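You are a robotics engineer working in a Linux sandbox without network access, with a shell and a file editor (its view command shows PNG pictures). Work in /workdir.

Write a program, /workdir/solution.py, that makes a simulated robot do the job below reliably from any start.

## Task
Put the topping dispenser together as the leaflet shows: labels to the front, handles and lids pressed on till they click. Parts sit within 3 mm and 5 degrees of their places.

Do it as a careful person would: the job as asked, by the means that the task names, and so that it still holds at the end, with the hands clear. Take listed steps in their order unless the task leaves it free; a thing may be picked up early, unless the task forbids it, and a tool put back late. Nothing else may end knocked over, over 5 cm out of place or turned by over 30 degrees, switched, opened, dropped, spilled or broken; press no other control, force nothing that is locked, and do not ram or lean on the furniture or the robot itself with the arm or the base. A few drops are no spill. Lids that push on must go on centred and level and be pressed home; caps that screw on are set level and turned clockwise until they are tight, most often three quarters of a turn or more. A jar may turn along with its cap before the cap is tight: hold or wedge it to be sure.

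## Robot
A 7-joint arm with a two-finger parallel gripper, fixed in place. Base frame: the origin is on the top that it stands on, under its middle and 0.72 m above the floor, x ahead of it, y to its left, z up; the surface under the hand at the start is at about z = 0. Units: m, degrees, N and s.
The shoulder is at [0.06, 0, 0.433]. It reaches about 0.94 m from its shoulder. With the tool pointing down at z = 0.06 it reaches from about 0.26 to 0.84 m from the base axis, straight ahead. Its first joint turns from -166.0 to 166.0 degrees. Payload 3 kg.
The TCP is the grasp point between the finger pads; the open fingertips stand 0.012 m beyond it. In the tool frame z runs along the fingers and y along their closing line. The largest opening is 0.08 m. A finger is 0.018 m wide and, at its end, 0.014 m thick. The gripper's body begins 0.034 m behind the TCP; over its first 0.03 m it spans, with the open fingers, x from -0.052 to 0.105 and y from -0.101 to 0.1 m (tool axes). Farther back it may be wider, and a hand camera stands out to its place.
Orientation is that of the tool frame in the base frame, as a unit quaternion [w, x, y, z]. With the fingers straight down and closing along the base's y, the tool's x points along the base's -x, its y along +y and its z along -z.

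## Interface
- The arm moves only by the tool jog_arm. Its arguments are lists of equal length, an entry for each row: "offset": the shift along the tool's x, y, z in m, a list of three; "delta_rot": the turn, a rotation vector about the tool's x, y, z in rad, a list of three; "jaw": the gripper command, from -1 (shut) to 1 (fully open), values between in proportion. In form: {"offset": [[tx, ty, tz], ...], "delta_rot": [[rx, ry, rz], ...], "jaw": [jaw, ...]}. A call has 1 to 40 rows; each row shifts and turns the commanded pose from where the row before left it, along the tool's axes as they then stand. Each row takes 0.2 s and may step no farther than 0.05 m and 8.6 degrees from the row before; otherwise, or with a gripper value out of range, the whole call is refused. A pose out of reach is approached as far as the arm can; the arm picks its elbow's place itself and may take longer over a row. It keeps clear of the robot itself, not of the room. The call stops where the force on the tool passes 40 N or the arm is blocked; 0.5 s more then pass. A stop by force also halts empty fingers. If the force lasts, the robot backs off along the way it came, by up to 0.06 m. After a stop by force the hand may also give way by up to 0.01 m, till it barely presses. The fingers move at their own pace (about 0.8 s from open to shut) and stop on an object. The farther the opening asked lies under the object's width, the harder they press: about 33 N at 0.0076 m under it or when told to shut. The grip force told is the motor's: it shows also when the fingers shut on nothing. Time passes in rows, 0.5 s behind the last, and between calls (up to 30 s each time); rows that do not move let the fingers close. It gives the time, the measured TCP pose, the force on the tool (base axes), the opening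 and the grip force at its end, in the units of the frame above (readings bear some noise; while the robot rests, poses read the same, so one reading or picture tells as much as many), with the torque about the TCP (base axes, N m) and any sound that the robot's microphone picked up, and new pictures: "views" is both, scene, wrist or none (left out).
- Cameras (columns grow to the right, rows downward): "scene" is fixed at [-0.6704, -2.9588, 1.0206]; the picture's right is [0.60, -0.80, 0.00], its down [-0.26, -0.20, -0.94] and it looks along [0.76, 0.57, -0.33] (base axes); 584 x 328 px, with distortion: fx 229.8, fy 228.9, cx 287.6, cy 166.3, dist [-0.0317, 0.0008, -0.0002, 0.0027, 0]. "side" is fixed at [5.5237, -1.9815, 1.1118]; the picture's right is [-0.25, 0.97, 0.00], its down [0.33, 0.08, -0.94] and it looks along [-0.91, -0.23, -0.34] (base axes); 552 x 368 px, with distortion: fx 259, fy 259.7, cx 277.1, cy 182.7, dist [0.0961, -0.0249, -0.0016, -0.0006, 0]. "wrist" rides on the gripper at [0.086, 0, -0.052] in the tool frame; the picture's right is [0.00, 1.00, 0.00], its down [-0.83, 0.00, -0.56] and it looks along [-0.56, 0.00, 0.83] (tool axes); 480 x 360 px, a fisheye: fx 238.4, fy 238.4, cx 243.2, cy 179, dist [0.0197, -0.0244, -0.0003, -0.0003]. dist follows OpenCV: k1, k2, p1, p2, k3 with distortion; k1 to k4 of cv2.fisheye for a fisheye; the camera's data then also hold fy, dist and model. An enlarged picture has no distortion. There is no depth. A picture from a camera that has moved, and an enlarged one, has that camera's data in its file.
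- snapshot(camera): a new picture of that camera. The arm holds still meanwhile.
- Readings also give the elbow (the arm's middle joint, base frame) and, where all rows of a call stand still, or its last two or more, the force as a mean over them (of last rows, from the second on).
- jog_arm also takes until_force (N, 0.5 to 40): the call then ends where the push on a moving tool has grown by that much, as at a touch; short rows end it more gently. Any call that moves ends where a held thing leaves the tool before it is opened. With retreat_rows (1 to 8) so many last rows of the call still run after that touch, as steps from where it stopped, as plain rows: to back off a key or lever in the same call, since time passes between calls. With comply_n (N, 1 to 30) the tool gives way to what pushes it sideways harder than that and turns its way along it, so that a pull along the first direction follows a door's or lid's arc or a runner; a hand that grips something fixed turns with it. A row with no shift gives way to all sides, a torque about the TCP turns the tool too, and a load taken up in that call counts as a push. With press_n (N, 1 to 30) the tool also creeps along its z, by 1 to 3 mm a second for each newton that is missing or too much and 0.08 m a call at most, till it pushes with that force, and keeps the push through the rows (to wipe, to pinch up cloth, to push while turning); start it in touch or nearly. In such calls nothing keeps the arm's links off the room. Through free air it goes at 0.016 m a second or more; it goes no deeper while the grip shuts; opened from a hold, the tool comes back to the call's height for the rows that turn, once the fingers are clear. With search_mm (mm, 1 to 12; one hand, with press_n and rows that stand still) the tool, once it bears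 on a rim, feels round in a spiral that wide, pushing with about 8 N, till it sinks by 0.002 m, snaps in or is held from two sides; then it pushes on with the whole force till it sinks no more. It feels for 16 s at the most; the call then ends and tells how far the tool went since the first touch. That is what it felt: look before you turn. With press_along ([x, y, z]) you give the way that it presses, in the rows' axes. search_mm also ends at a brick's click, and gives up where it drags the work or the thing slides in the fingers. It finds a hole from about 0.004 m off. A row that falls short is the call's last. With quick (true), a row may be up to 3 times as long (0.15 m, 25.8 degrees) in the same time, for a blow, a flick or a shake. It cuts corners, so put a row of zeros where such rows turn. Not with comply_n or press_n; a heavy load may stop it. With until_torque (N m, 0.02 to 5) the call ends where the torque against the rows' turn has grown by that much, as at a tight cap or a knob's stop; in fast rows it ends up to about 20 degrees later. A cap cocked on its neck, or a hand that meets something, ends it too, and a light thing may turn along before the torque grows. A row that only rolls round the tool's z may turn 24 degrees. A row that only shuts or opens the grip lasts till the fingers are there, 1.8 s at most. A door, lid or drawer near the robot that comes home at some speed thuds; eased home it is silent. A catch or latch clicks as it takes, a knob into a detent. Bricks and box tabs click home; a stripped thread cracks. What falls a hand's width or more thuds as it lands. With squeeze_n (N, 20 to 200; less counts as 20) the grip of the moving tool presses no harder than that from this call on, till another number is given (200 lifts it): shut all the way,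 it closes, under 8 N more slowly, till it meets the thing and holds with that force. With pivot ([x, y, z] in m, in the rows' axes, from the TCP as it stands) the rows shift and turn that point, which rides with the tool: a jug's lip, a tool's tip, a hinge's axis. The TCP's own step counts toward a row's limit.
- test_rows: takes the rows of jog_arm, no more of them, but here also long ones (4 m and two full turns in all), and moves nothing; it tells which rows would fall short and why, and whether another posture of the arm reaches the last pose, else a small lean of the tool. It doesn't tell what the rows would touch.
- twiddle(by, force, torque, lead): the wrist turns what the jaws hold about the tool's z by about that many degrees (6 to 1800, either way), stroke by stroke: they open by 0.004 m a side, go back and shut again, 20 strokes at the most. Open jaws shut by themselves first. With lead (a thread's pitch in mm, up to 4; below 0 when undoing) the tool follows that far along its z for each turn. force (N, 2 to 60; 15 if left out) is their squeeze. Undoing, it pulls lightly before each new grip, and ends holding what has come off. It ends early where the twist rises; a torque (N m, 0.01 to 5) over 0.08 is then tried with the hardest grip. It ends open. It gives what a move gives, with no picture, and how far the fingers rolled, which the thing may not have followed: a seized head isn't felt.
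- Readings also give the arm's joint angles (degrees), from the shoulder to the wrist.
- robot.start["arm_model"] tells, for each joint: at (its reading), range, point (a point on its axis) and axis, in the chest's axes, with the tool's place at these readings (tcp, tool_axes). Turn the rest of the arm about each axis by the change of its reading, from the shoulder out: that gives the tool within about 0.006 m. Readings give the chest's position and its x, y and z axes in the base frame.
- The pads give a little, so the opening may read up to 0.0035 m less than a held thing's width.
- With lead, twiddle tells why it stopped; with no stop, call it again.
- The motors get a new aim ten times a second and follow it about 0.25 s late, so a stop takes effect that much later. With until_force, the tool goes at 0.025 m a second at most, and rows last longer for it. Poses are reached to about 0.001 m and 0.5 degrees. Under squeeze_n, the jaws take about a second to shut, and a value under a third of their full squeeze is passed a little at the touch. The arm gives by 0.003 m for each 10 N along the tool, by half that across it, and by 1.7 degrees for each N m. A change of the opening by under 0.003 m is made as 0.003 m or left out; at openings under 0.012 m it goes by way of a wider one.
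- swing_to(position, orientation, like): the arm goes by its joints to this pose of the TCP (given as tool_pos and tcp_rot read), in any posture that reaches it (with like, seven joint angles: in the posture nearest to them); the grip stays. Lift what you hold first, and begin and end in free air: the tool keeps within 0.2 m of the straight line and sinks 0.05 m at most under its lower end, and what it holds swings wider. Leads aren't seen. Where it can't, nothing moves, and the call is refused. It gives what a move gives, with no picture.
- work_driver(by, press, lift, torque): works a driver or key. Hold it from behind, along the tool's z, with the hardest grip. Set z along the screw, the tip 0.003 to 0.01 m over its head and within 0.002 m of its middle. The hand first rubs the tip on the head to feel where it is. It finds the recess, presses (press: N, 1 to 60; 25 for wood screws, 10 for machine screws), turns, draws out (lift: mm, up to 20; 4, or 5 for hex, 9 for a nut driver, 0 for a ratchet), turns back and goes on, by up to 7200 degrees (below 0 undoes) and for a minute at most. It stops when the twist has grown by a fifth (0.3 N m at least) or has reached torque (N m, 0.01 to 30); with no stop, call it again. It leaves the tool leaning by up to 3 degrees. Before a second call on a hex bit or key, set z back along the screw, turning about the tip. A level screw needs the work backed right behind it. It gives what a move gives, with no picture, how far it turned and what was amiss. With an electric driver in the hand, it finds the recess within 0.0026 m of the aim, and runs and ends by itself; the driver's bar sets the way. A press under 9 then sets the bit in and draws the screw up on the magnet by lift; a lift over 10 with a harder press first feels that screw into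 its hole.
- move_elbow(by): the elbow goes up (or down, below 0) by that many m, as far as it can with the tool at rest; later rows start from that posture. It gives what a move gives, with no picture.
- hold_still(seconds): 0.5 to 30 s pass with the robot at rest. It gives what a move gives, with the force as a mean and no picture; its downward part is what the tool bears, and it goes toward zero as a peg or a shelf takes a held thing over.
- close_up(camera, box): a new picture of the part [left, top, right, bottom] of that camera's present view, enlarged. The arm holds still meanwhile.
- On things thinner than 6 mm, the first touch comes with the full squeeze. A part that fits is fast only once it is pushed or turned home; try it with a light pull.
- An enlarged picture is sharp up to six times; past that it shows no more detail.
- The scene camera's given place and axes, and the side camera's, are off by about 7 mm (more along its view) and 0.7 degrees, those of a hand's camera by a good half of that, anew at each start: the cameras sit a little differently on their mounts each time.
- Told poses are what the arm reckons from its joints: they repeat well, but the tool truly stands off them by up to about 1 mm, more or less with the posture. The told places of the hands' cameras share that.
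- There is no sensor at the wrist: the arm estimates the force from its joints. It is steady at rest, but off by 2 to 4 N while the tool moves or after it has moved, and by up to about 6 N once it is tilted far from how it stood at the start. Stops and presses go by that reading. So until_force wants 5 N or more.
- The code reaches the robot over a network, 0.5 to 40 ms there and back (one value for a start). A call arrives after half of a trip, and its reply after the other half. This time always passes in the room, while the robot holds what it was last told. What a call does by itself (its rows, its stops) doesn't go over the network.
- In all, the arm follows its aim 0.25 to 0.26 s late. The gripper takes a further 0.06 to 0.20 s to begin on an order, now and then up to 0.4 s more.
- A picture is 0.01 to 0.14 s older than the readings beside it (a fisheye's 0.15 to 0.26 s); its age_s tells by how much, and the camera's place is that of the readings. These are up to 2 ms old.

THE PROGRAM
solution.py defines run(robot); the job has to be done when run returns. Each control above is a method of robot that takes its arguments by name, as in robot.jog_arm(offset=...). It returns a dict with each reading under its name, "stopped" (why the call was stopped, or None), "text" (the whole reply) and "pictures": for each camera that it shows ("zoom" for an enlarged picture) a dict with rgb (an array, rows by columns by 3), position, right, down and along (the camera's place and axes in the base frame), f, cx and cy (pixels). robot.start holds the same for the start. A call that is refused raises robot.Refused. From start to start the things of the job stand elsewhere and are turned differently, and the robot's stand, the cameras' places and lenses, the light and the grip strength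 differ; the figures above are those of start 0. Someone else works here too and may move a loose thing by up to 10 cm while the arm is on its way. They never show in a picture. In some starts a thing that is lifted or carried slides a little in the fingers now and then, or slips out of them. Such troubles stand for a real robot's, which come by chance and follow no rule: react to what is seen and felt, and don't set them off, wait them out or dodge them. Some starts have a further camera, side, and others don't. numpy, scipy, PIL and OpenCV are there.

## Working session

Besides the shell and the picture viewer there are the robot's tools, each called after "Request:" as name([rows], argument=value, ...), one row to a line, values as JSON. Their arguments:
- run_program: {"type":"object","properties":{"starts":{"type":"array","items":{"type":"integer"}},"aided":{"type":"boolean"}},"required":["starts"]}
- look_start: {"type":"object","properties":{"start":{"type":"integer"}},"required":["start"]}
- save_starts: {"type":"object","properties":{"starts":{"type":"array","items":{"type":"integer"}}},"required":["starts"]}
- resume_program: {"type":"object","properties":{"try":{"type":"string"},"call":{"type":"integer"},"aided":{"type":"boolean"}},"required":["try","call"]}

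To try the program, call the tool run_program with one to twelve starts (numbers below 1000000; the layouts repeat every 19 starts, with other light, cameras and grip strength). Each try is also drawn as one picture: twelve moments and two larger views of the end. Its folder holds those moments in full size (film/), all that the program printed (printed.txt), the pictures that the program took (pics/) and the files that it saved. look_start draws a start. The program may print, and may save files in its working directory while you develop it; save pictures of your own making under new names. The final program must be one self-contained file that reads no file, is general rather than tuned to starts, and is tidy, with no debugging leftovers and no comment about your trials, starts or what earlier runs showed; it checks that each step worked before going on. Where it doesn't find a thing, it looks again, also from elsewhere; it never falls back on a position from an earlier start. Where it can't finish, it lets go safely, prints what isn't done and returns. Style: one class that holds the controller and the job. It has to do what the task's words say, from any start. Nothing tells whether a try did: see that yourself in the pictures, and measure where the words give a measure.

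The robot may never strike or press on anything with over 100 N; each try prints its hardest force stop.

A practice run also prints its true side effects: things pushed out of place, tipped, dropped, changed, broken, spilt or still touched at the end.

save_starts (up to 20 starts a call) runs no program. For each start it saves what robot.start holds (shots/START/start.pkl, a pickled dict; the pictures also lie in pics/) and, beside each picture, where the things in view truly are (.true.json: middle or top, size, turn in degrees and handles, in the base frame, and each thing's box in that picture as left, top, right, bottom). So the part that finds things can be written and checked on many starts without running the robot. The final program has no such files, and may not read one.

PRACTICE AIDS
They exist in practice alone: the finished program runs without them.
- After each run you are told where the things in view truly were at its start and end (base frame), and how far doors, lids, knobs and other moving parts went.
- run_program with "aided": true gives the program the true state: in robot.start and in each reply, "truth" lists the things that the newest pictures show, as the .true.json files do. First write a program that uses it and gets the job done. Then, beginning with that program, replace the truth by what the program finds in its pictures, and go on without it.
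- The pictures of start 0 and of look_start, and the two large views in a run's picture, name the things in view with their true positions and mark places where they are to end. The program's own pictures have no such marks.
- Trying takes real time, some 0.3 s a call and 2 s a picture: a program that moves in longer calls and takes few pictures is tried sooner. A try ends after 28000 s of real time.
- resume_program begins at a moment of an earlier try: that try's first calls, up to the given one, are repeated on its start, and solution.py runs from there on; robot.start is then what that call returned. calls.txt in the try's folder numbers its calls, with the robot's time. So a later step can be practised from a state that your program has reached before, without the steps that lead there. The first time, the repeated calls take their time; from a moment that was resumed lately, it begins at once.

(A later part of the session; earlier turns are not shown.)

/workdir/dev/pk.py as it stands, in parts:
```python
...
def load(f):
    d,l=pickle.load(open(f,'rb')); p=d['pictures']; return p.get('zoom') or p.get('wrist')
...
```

Request:
run_program(starts=[0,9], aided=true)

```text
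start 0: the program ran to its end; ended at 79 s after 45 calls; force stops 0; side effects: none; picture: runs/012_start0/film.png
truly, at the start (base frame, m): dispenser stand middle [0.334, -0.171, 0.053], turned 163.0 degrees; chute middle [0.182, -0.323, 0.042], turned -76.0 degrees; paddle wheel middle [0.359, -0.392, 0.018], turned 141.0 degrees; green hopper middle [0.567, -0.022, 0.048], turned -47.0 degrees; chute middle [0.449, 0.022, 0.042], turned -31.0 degrees; paddle wheel middle [0.632, -0.099, 0.018], turned 178.0 degrees; orange hopper middle [0.123, -0.181, 0.048], turned -33.0 degrees; dispenser handle middle [0.503, -0.26, 0.01], turned 46.0 degrees; hopper lid middle [0.221, -0.448, 0.013], turned 50.0 degrees; dispenser handle middle [0.538, -0.209, 0.01], turned -93.0 degrees; hopper lid middle [0.677, 0.063, 0.013], turned 9.0 degrees
truly, at the end (base frame, m): dispenser stand middle [0.334, -0.171, 0.053], turned 163.0 degrees; chute middle [0.182, -0.323, 0.042], turned -76.0 degrees; paddle wheel middle [0.359, -0.392, 0.018], turned 141.0 degrees; green hopper middle [0.567, -0.022, 0.048], turned -47.0 degrees; chute middle [0.449, 0.022, 0.042], turned -31.0 degrees; paddle wheel middle [0.632, -0.099, 0.018], turned 178.0 degrees; orange hopper middle [0.123, -0.181, 0.048], turned -33.0 degrees; dispenser handle middle [0.503, -0.26, 0.01], turned 46.0 degrees; hopper lid middle [0.221, -0.448, 0.013], turned 50.0 degrees; dispenser handle middle [0.538, -0.209, 0.01], turned -93.0 degrees; hopper lid middle [0.677, 0.063, 0.013], turned 9.0 degrees
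truly, parts that move: breakfast box left inner wall turns from 90 (shut) to 0 (open) degrees: 0 at the start, 0 to 0 on the way, 0 at the end; breakfast box left wall top turns from 90 (shut) to 0 (open) degrees: 0 at the start, 0 to 0 on the way, 0 at the end; breakfast box left outer wall turns from 90 (shut) to 0 (open) degrees: -0 at the start, -0 to -0 on the way, -0 at the end
12 ['stopped', 'text', 'clock', 'tool_pos', 'tcp_rot', 'wrist_force', 'mean force', 'wrist_torque', 'grip_width', 'gripper_force', 'joint angles', 'elbow', "joints allow a turn about the tool's z of", 'chest position', 'chest axes', 'truth', 'pictures']

start 9: the program ran to its end; ended at 73 s after 45 calls; force stops 0; side effects: none; picture: runs/012_start9/film.png
truly, at the start (base frame, m): dispenser stand middle [0.29, 0.317, 0.053], turned -82.0 degrees; chute middle [0.347, 0.064, 0.042], turned -153.0 degrees; paddle wheel middle [0.479, 0.064, 0.018], turned -161.0 degrees; green hopper middle [0.431, 0.418, 0.048], turned 71.0 degrees; chute middle [0.432, 0.206, 0.042], turned 73.0 degrees; paddle wheel middle [0.412, 0.557, 0.018], turned -136.0 degrees; orange hopper middle [0.249, 0.139, 0.048], turned -56.0 degrees; dispenser handle middle [0.529, 0.237, 0.01], turned 109.0 degrees; hopper lid middle [0.53, -0.076, 0.013], turned 103.0 degrees; dispenser handle middle [0.452, 0.32, 0.01], turned 90.0 degrees; hopper lid middle [0.428, 0.662, 0.013], turned 170.0 degrees; leaflet middle [0.091, 0.451, 0.133], turned 91.0 degrees
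truly, at the end (base frame, m): dispenser stand middle [0.29, 0.317, 0.053], turned -82.0 degrees; chute middle [0.347, 0.064, 0.042], turned -153.0 degrees; paddle wheel middle [0.479, 0.064, 0.018], turned -161.0 degrees; green hopper middle [0.431, 0.418, 0.048], turned 71.0 degrees; chute middle [0.432, 0.206, 0.042], turned 73.0 degrees; paddle wheel middle [0.412, 0.557, 0.018], turned -136.0 degrees; orange hopper middle [0.249, 0.139, 0.048], turned -56.0 degrees; dispenser handle middle [0.529, 0.237, 0.01], turned 109.0 degrees; hopper lid middle [0.53, -0.076, 0.013], turned 103.0 degrees; dispenser handle middle [0.452, 0.32, 0.01], turned 90.0 degrees; hopper lid middle [0.428, 0.662, 0.013], turned 170.0 degrees; leaflet middle [0.091, 0.451, 0.133], turned 91.0 degrees
12 ['stopped', 'text', 'clock', 'tool_pos', 'tcp_rot', 'wrist_force', 'mean force', 'wrist_torque', 'grip_width', 'gripper_force', 'joint angles', 'elbow', "joints allow a turn about the tool's z of", 'chest position', 'chest axes', 'truth', 'pictures']
```

Request:
run_program(starts=[1,2,4,5,6,8,11,12,13,18], aided=true)

```text
start 1: the program ran to its end; ended at 78 s after 45 calls; force stops 0; side effects: none; picture: runs/013_start1/film.png
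truly, at the start (base frame, m): dispenser stand middle [0.273, -0.189, 0.053], turned 138.0 degrees; chute middle [0.376, -0.079, 0.042], turned -3.0 degrees; paddle wheel middle [0.305, -0.395, 0.018], turned 88.0 degrees; green hopper middle [0.519, -0.067, 0.048], turned 102.0 degrees; chute middle [0.444, -0.023, 0.042], turned 133.0 degrees; paddle wheel middle [0.564, -0.146, 0.018], turned 134.0 degrees; orange hopper middle [0.084, -0.263, 0.048], turned -92.0 degrees; dispenser handle middle [0.467, -0.161, 0.01], turned 125.0 degrees; hopper lid middle [0.212, -0.337, 0.013], turned 60.0 degrees; dispenser handle middle [0.468, -0.251, 0.01], turned 44.0 degrees; hopper lid middle [0.647, 0.069, 0.013], turned 37.0 degrees
truly, at the end (base frame, m): dispenser stand middle [0.273, -0.189, 0.053], turned 138.0 degrees; chute middle [0.376, -0.079, 0.042], turned -3.0 degrees; paddle wheel middle [0.305, -0.395, 0.018], turned 88.0 degrees; green hopper middle [0.519, -0.067, 0.048], turned 102.0 degrees; chute middle [0.444, -0.023, 0.042], turned 133.0 degrees; paddle wheel middle [0.564, -0.146, 0.018], turned 134.0 degrees; orange hopper middle [0.084, -0.263, 0.048], turned -92.0 degrees; dispenser handle middle [0.467, -0.161, 0.01], turned 125.0 degrees; hopper lid middle [0.212, -0.337, 0.013], turned 60.0 degrees; dispenser handle middle [0.468, -0.251, 0.01], turned 44.0 degrees; hopper lid middle [0.647, 0.069, 0.013], turned 37.0 degrees
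truly, parts that move: breakfast box left inner wall turns from 90 (shut) to 0 (open) degrees: 0 at the start, 0 to 0 on the way, 0 at the end; breakfast box left wall top turns from 90 (shut) to 0 (open) degrees: 0 at the start, 0 to 0 on the way, 0 at the end
12 ['stopped', 'text', 'clock', 'tool_pos', 'tcp_rot', 'wrist_force', 'mean force', 'wrist_torque', 'grip_width', 'gripper_force', 'joint angles', 'elbow', "joints allow a turn about the tool's z of", 'chest position', 'chest axes', 'truth', 'pictures']

start 2: the program ran to its end; ended at 70 s after 43 calls; force stops 0; side effects: none; picture: runs/013_start2/film.png
truly, at the start (base frame, m): dispenser stand middle [0.335, 0.246, 0.053], turned -64.0 degrees; chute middle [0.411, 0.069, 0.042], turned 57.0 degrees; paddle wheel middle [0.531, 0.048, 0.018], turned -180.0 degrees; green hopper middle [0.425, 0.497, 0.048], turned 90.0 degrees; chute middle [0.238, 0.442, 0.042], turned -54.0 degrees; paddle wheel middle [0.528, 0.404, 0.018], turned 170.0 degrees; orange hopper middle [0.275, 0.044, 0.048], turned -25.0 degrees; dispenser handle middle [0.504, 0.149, 0.01], turned 123.0 degrees; hopper lid middle [0.435, -0.029, 0.013], turned 148.0 degrees; dispenser handle middle [0.5, 0.237, 0.01], turned 36.0 degrees; hopper lid middle [0.504, 0.584, 0.013], turned 150.0 degrees
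truly, at the end (base frame, m): dispenser stand middle [0.335, 0.246, 0.053], turned -64.0 degrees; chute middle [0.411, 0.069, 0.042], turned 57.0 degrees; paddle wheel middle [0.531, 0.048, 0.018], turned -180.0 degrees; green hopper middle [0.425, 0.497, 0.048], turned 90.0 degrees; chute middle [0.238, 0.442, 0.042], turned -54.0 degrees; paddle wheel middle [0.528, 0.404, 0.018], turned 170.0 degrees; orange hopper middle [0.275, 0.044, 0.048], turned -25.0 degrees; dispenser handle middle [0.504, 0.149, 0.01], turned 123.0 degrees; hopper lid middle [0.435, -0.029, 0.013], turned 148.0 degrees; dispenser handle middle [0.5, 0.237, 0.01], turned 36.0 degrees; hopper lid middle [0.504, 0.584, 0.013], turned 150.0 degrees; leaflet middle [0.044, 0.447, 0.133], turned 87.0 degrees
11 ['stopped', 'text', 'clock', 'tool_pos', 'tcp_rot', 'wrist_force', 'mean force', 'wrist_torque', 'grip_width', 'gripper_force', 'joint angles', 'elbow', "joints allow a turn about the tool's z of", 'chest position', 'chest axes', 'truth', 'pictures']

start 4: the program ran to its end; ended at 70 s after 45 calls; force stops 0; side effects: none; picture: runs/013_start4/film.png
truly, at the start (base frame, m): dispenser stand middle [0.373, 0.285, 0.053], turned -99.0 degrees; chute middle [0.409, -0.041, 0.042], turned 93.0 degrees; paddle wheel middle [0.536, 0.029, 0.018], turned 144.0 degrees; green hopper middle [0.396, 0.496, 0.048], turned -40.0 degrees; chute middle [0.537, 0.195, 0.042], turned -174.0 degrees; paddle wheel middle [0.532, 0.429, 0.018], turned -174.0 degrees; orange hopper middle [0.436, 0.05, 0.048], turned 118.0 degrees; dispenser handle middle [0.427, 0.129, 0.01], turned 86.0 degrees; hopper lid middle [0.487, 0.542, 0.013], turned 101.0 degrees;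 leaflet middle [0.094, 0.463, 0.133], turned 98.0 degrees
truly, at the end (base frame, m): dispenser stand middle [0.373, 0.285, 0.053], turned -99.0 degrees; chute middle [0.409, -0.041, 0.042], turned 93.0 degrees; paddle wheel middle [0.536, 0.029, 0.018], turned 144.0 degrees; green hopper middle [0.396, 0.496, 0.048], turned -40.0 degrees; chute middle [0.537, 0.195, 0.042], turned -174.0 degrees; paddle wheel middle [0.532, 0.429, 0.018], turned -174.0 degrees; orange hopper middle [0.436, 0.05, 0.048], turned 118.0 degrees; dispenser handle middle [0.427, 0.129, 0.01], turned 86.0 degrees; hopper lid middle [0.466, -0.118, 0.013], turned -10.0 degrees; dispenser handle middle [0.488, 0.272, 0.01], turned -158.0 degrees; hopper lid middle [0.487, 0.542, 0.013], turned 101.0 degrees; leaflet middle [0.094, 0.463, 0.133], turned 98.0 degrees
truly, parts that move: breakfast box left inner wall turns from 90 (shut) to 0 (open) degrees: 0 at the start, 0 to 0 on the way, 0 at the end
12 ['stopped', 'text', 'clock', 'tool_pos', 'tcp_rot', 'wrist_force', 'mean force', 'wrist_torque', 'grip_width', 'gripper_force', 'joint angles', 'elbow', "joints allow a turn about the tool's z of", 'chest position', 'chest axes', 'truth', 'pictures']

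start 5: the program ran to its end; ended at 72 s after 45 calls; force stops 0; side effects: none; picture: runs/013_start5/film.png
truly, at the start (base frame, m): dispenser stand middle [0.237, 0.355, 0.053], turned 105.0 degrees; chute middle [0.293, -0.023, 0.042], turned 29.0 degrees; paddle wheel middle [0.415, 0.097, 0.018], turned 176.0 degrees; green hopper middle [0.283, 0.566, 0.048], turned -11.0 degrees; chute middle [0.398, 0.644, 0.042], turned -77.0 degrees; paddle wheel middle [0.403, 0.404, 0.018], turned -160.0 degrees; orange hopper middle [0.329, 0.164, 0.048], turned -35.0 degrees; dispenser handle middle [0.439, 0.251, 0.01], turned -84.0 degrees; hopper lid middle [0.401, -0.047, 0.013], turned 133.0 degrees; dispenser handle middle [0.387, 0.29, 0.01], turned 104.0 degrees; hopper lid middle [0.41, 0.543, 0.013], turned 95.0 degrees; leaflet middle [-0.028, 0.485, 0.133], turned 99.0 degrees; apple juice pack middle [0.195, 0.745, 0.016], turned 174.0 degrees
truly, at the end (base frame, m): dispenser stand middle [0.237, 0.355, 0.053], turned 105.0 degrees; chute middle [0.293, -0.023, 0.042], turned 29.0 degrees; paddle wheel middle [0.415, 0.097, 0.018], turned 176.0 degrees; green hopper middle [0.283, 0.566, 0.048], turned -11.0 degrees; chute middle [0.398, 0.644, 0.042], turned -77.0 degrees; paddle wheel middle [0.403, 0.404, 0.018], turned -160.0 degrees; orange hopper middle [0.329, 0.164, 0.048], turned -35.0 degrees; dispenser handle middle [0.439, 0.251, 0.01], turned -84.0 degrees; hopper lid middle [0.401, -0.047, 0.013], turned 133.0 degrees; dispenser handle middle [0.387, 0.29, 0.01], turned 104.0 degrees; hopper lid middle [0.41, 0.543, 0.013], turned 95.0 degrees; leaflet middle [-0.028, 0.485, 0.133], turned 99.0 degrees
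12 ['stopped', 'text', 'clock', 'tool_pos', 'tcp_rot', 'wrist_force', 'mean force', 'wrist_torque', 'grip_width', 'gripper_force', 'joint angles', 'elbow', "joints allow a turn about the tool's z of", 'chest position', 'chest axes', 'truth', 'pictures']

start 6: the program ran to its end; ended at 73 s after 45 calls; force stops 0; side effects: none; picture: runs/013_start6/film.png
truly, at the start (base frame, m): dispenser stand middle [0.378, -0.001, 0.053], turned -133.0 degrees; chute middle [0.254, -0.282, 0.042], turned -74.0 degrees; paddle wheel middle [0.389, -0.301, 0.018], turned 99.0 degrees; green hopper middle [0.576, 0.063, 0.048], turned 48.0 degrees; chute middle [0.454, -0.114, 0.042], turned -105.0 degrees; paddle wheel middle [0.578, -0.044, 0.018], turned 153.0 degrees; orange hopper middle [0.225, -0.107, 0.048], turned -105.0 degrees; dispenser handle middle [0.475, -0.247, 0.01], turned 27.0 degrees; hopper lid middle [0.33, -0.378, 0.013], turned 31.0 degrees; dispenser handle middle [0.536, -0.184, 0.01], turned -114.0 degrees; hopper lid middle [0.793, 0.062, 0.013], turned 61.0 degrees; leaflet middle [0.369, 0.307, 0.133], turned 53.0 degrees
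truly, at the end (base frame, m): dispenser stand middle [0.378, -0.001, 0.053], turned -133.0 degrees; chute middle [0.254, -0.282, 0.042], turned -74.0 degrees; paddle wheel middle [0.389, -0.301, 0.018], turned 99.0 degrees; green hopper middle [0.576, 0.063, 0.048], turned 48.0 degrees; chute middle [0.454, -0.114, 0.042], turned -105.0 degrees; paddle wheel middle [0.578, -0.044, 0.018], turned 153.0 degrees; orange hopper middle [0.225, -0.107, 0.048], turned -105.0 degrees; dispenser handle middle [0.475, -0.247, 0.01], turned 27.0 degrees; hopper lid middle [0.33, -0.378, 0.013], turned 31.0 degrees; dispenser handle middle [0.536, -0.184, 0.01], turned -114.0 degrees; hopper lid middle [0.793, 0.062, 0.013], turned 61.0 degrees; leaflet middle [0.369, 0.307, 0.133], turned 53.0 degrees
truly, parts that move: breakfast box left inner wall turns from 90 (shut) to 0 (open) degrees: 0 at the start, 0 to 0 on the way, 0 at the end
12 ['stopped', 'text', 'clock', 'tool_pos', 'tcp_rot', 'wrist_force', 'mean force', 'wrist_torque', 'grip_width', 'gripper_force', 'joint angles', 'elbow', "joints allow a turn about the tool's z of", 'chest position', 'chest axes', 'truth', 'pictures']

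start 8: the program ran to its end; ended at 70 s after 45 calls; force stops 0; side effects: none; picture: runs/013_start8/film.png
truly, at the start (base frame, m): dispenser stand middle [0.309, 0.514, 0.053], turned 1.0 degrees; chute middle [0.312, 0.179, 0.042], turned 109.0 degrees; paddle wheel middle [0.497, 0.053, 0.018], turned 176.0 degrees; green hopper middle [0.465, 0.576, 0.048], turned 1.0 degrees; chute middle [0.339, 0.365, 0.042], turned 125.0 degrees; paddle wheel middle [0.468, 0.363, 0.018], turned -146.0 degrees; orange hopper middle [0.37, 0.064, 0.048], turned 43.0 degrees; dispenser handle middle [0.42, 0.15, 0.01], turned 82.0 degrees; hopper lid middle [0.362, -0.037, 0.013], turned -33.0 degrees; dispenser handle middle [0.477, 0.167, 0.01], turned 60.0 degrees; hopper lid middle [0.491, 0.5, 0.013], turned 98.0 degrees; leaflet middle [0.061, 0.458, 0.133], turned 93.0 degrees; apple juice pack middle [0.245, 0.695, 0.016], turned 174.0 degrees
truly, at the end (base frame, m): dispenser stand middle [0.309, 0.514, 0.053], turned 1.0 degrees; chute middle [0.312, 0.179, 0.042], turned 109.0 degrees; green hopper middle [0.465, 0.576, 0.048], turned 1.0 degrees; chute middle [0.339, 0.365, 0.042], turned 125.0 degrees; paddle wheel middle [0.468, 0.363, 0.018], turned -146.0 degrees; orange hopper middle [0.37, 0.064, 0.048], turned 43.0 degrees; dispenser handle middle [0.42, 0.15, 0.01], turned 82.0 degrees; dispenser handle middle [0.477, 0.167, 0.01], turned 60.0 degrees; hopper lid middle [0.491, 0.5, 0.013], turned 98.0 degrees; leaflet middle [0.061, 0.458, 0.133], turned 93.0 degrees; apple juice pack middle [0.245, 0.695, 0.016], turned 174.0 degrees
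truly, parts that move: breakfast box left inner wall turns from 90 (shut) to 0 (open) degrees: 0 at the start, 0 to 0 on the way, 0 at the end; breakfast box left wall top turns from 90 (shut) to 0 (open) degrees: 0 at the start, 0 to 0 on the way, 0 at the end; breakfast box left back ear turns from 90 (shut) to 0 (open) degrees: 0 at the start, 0 to 0 on the way, 0 at the end
12 ['stopped', 'text', 'clock', 'tool_pos', 'tcp_rot', 'wrist_force', 'mean force', 'wrist_torque', 'grip_width', 'gripper_force', 'joint angles', 'elbow', "joints allow a turn about the tool's z of", 'chest position', 'chest axes', 'truth', 'pictures']

start 11: the program ran to its end; ended at 70 s after 43 calls; force stops 0; side effects: none; picture: runs/013_start11/film.png
truly, at the start (base frame, m): dispenser stand middle [0.349, 0.332, 0.053], turned 111.0 degrees; chute middle [0.375, -0.052, 0.042], turned -44.0 degrees; paddle wheel middle [0.505, 0.085, 0.018], turned -159.0 degrees; green hopper middle [0.284, 0.522, 0.048], turned -163.0 degrees; chute middle [0.51, 0.302, 0.042], turned 112.0 degrees; paddle wheel middle [0.395, 0.55, 0.018], turned -153.0 degrees; orange hopper middle [0.263, 0.081, 0.048], turned -86.0 degrees; dispenser handle middle [0.542, 0.183, 0.01], turned 74.0 degrees; hopper lid middle [0.523, -0.029, 0.013], turned -70.0 degrees; dispenser handle middle [0.489, 0.386, 0.01], turned -78.0 degrees; hopper lid middle [0.479, 0.551, 0.013], turned -94.0 degrees
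truly, at the end (base frame, m): dispenser stand middle [0.349, 0.332, 0.053], turned 111.0 degrees; chute middle [0.375, -0.052, 0.042], turned -44.0 degrees; paddle wheel middle [0.505, 0.085, 0.018], turned -159.0 degrees; green hopper middle [0.284, 0.522, 0.048], turned -163.0 degrees; chute middle [0.51, 0.302, 0.042], turned 112.0 degrees; paddle wheel middle [0.395, 0.55, 0.018], turned -153.0 degrees; orange hopper middle [0.263, 0.081, 0.048], turned -86.0 degrees; dispenser handle middle [0.542, 0.183, 0.01], turned 74.0 degrees; hopper lid middle [0.523, -0.029, 0.013], turned -70.0 degrees; dispenser handle middle [0.489, 0.386, 0.01], turned -78.0 degrees; hopper lid middle [0.479, 0.551, 0.013], turned -94.0 degrees; leaflet middle [0.078, 0.44, 0.133], turned 107.0 degrees
truly, parts that move: breakfast box left inner wall turns from 90 (shut) to 0 (open) degrees: 0 at the start, 0 to 0 on the way, 0 at the end
11 ['stopped', 'text', 'clock', 'tool_pos', 'tcp_rot', 'wrist_force', 'mean force', 'wrist_torque', 'grip_width', 'gripper_force', 'joint angles', 'elbow', "joints allow a turn about the tool's z of", 'chest position', 'chest axes', 'truth', 'pictures']

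start 12: the program ran to its end; ended at 76 s after 45 calls; force stops 0; side effects: none; picture: runs/013_start12/film.png
truly, at the start (base frame, m): dispenser stand middle [0.454, -0.035, 0.053], turned 128.0 degrees; chute middle [0.304, -0.074, 0.042], turned -120.0 degrees; paddle wheel middle [0.395, -0.343, 0.018], turned 111.0 degrees; green hopper middle [0.503, 0.105, 0.048], turned -55.0 degrees; chute middle [0.61, 0.052, 0.042], turned 41.0 degrees; paddle wheel middle [0.659, -0.015, 0.018], turned 151.0 degrees; orange hopper middle [0.309, -0.305, 0.048], turned -137.0 degrees; dispenser handle middle [0.463, -0.206, 0.01], turned 175.0 degrees; hopper lid middle [0.319, -0.418, 0.013], turned 60.0 degrees; dispenser handle middle [0.588, -0.128, 0.01], turned 123.0 degrees; hopper lid middle [0.768, 0.026, 0.013], turned 71.0 degrees
truly, at the end (base frame, m): dispenser stand middle [0.454, -0.035, 0.053], turned 128.0 degrees; chute middle [0.304, -0.074, 0.042], turned -120.0 degrees; paddle wheel middle [0.395, -0.343, 0.018], turned 111.0 degrees; green hopper middle [0.503, 0.105, 0.048], turned -55.0 degrees; chute middle [0.61, 0.052, 0.042], turned 41.0 degrees; paddle wheel middle [0.659, -0.015, 0.018], turned 151.0 degrees; orange hopper middle [0.309, -0.305, 0.048], turned -137.0 degrees; dispenser handle middle [0.463, -0.206, 0.01], turned 175.0 degrees; hopper lid middle [0.319, -0.418, 0.013], turned 60.0 degrees; dispenser handle middle [0.588, -0.128, 0.01], turned 123.0 degrees; hopper lid middle [0.768, 0.026, 0.013], turned 71.0 degrees; leaflet middle [0.337, 0.241, 0.133], turned 57.0 degrees
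12 ['stopped', 'text', 'clock', 'tool_pos', 'tcp_rot', 'wrist_force', 'mean force', 'wrist_torque', 'grip_width', 'gripper_force', 'joint angles', 'elbow', "joints allow a turn about the tool's z of", 'chest position', 'chest axes', 'truth', 'pictures']

start 13: the program ran to its end; ended at 70 s after 43 calls; force stops 0; side effects: none; picture: runs/013_start13/film.png
truly, at the start (base frame, m): dispenser stand middle [0.292, 0.248, 0.053], turned 91.0 degrees; chute middle [0.466, 0.25, 0.042], turned 117.0 degrees; paddle wheel middle [0.456, 0.095, 0.018], turned -164.0 degrees; green hopper middle [0.415, 0.666, 0.048], turned 37.0 degrees; chute middle [0.286, 0.447, 0.042], turned -144.0 degrees; paddle wheel middle [0.432, 0.44, 0.018], turned -137.0 degrees; orange hopper middle [0.311, 0.029, 0.048], turned -22.0 degrees; dispenser handle middle [0.383, 0.088, 0.01], turned 101.0 degrees; hopper lid middle [0.491, -0.02, 0.013], turned 86.0 degrees; dispenser handle middle [0.393, 0.342, 0.01], turned 110.0 degrees; hopper lid middle [0.417, 0.552, 0.013], turned -43.0 degrees
truly, at the end (base frame, m): dispenser stand middle [0.292, 0.248, 0.053], turned 91.0 degrees; chute middle [0.466, 0.25, 0.042], turned 117.0 degrees; paddle wheel middle [0.456, 0.095, 0.018], turned -164.0 degrees; green hopper middle [0.415, 0.666, 0.048], turned 37.0 degrees; chute middle [0.286, 0.447, 0.042], turned -144.0 degrees; paddle wheel middle [0.432, 0.44, 0.018], turned -137.0 degrees; orange hopper middle [0.311, 0.029, 0.048], turned -22.0 degrees; dispenser handle middle [0.383, 0.088, 0.01], turned 101.0 degrees; hopper lid middle [0.491, -0.02, 0.013], turned 86.0 degrees; dispenser handle middle [0.393, 0.342, 0.01], turned 110.0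 degrees; hopper lid middle [0.417, 0.552, 0.013], turned -43.0 degrees; leaflet middle [0.063, 0.457, 0.133], turned 90.0 degrees
truly, parts that move: breakfast box left inner wall turns from 90 (shut) to 0 (open) degrees: 0 at the start, 0 to 0 on the way, 0 at the end
11 ['stopped', 'text', 'clock', 'tool_pos', 'tcp_rot', 'wrist_force', 'mean force', 'wrist_torque', 'grip_width', 'gripper_force', 'joint angles', 'elbow', "joints allow a turn about the tool's z of", 'chest position', 'chest axes', 'truth', 'pictures']

start 18: the program ran to its end; ended at 75 s after 45 calls; force stops 0; side effects: none; picture: runs/013_start18/film.png
truly, at the start (base frame, m): dispenser stand middle [0.28, 0.225, 0.053], turned -33.0 degrees; chute middle [0.352, -0.049, 0.042], turned -95.0 degrees; paddle wheel middle [0.43, 0.018, 0.018], turned 171.0 degrees; green hopper middle [0.388, 0.638, 0.048], turned -77.0 degrees; chute middle [0.279, 0.403, 0.042], turned 132.0 degrees; paddle wheel middle [0.376, 0.438, 0.018], turned 163.0 degrees; orange hopper middle [0.292, 0.035, 0.048], turned 68.0 degrees; hopper lid middle [0.457, -0.071, 0.013], turned -80.0 degrees; dispenser handle middle [0.483, 0.376, 0.01], turned -88.0 degrees; hopper lid middle [0.404, 0.555, 0.013], turned 92.0 degrees; leaflet middle [0.044, 0.453, 0.133], turned 90.0 degrees
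truly, at the end (base frame, m): dispenser stand middle [0.28, 0.225, 0.053], turned -33.0 degrees; chute middle [0.352, -0.049, 0.042], turned -95.0 degrees; paddle wheel middle [0.43, 0.018, 0.018], turned 171.0 degrees; green hopper middle [0.388, 0.638, 0.048], turned -77.0 degrees; chute middle [0.279, 0.403, 0.042], turned 132.0 degrees; paddle wheel middle [0.376, 0.438, 0.018], turned 163.0 degrees; orange hopper middle [0.292, 0.035, 0.048], turned 68.0 degrees; dispenser handle middle [0.462, 0.112, 0.01], turned 18.0 degrees; hopper lid middle [0.457, -0.071, 0.013], turned -80.0 degrees; dispenser handle middle [0.483, 0.376, 0.01], turned -88.0 degrees; hopper lid middle [0.404, 0.555, 0.013], turned 92.0 degrees; leaflet middle [0.044, 0.453, 0.133], turned 90.0 degrees
12 ['stopped', 'text', 'clock', 'tool_pos', 'tcp_rot', 'wrist_force', 'mean force', 'wrist_torque', 'grip_width', 'gripper_force', 'joint angles', 'elbow', "joints allow a turn about the tool's z of", 'chest position', 'chest axes', 'truth', 'pictures']
```

```bash
cd /workdir; cat > dev/v1.py <<'E'
import pickle,glob,numpy as np,cv2
from types import SimpleNamespace
D={int(f.split('start')[1].split('/')[0]):pickle.load(open(f,'rb')) for f in glob.glob('runs/01[23]_*/data.pkl')}
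rows=[np.hstack([v.rgb for v in D[s]['wide']]) for s in (0,9,8)]
cv2.imwrite('/tmp/a.png',np.vstack(rows)[:,:,::-1])
E
python3 dev/v1.py; cat runs/013*/printed.txt | grep SHORT
```

```text
(no output)
```

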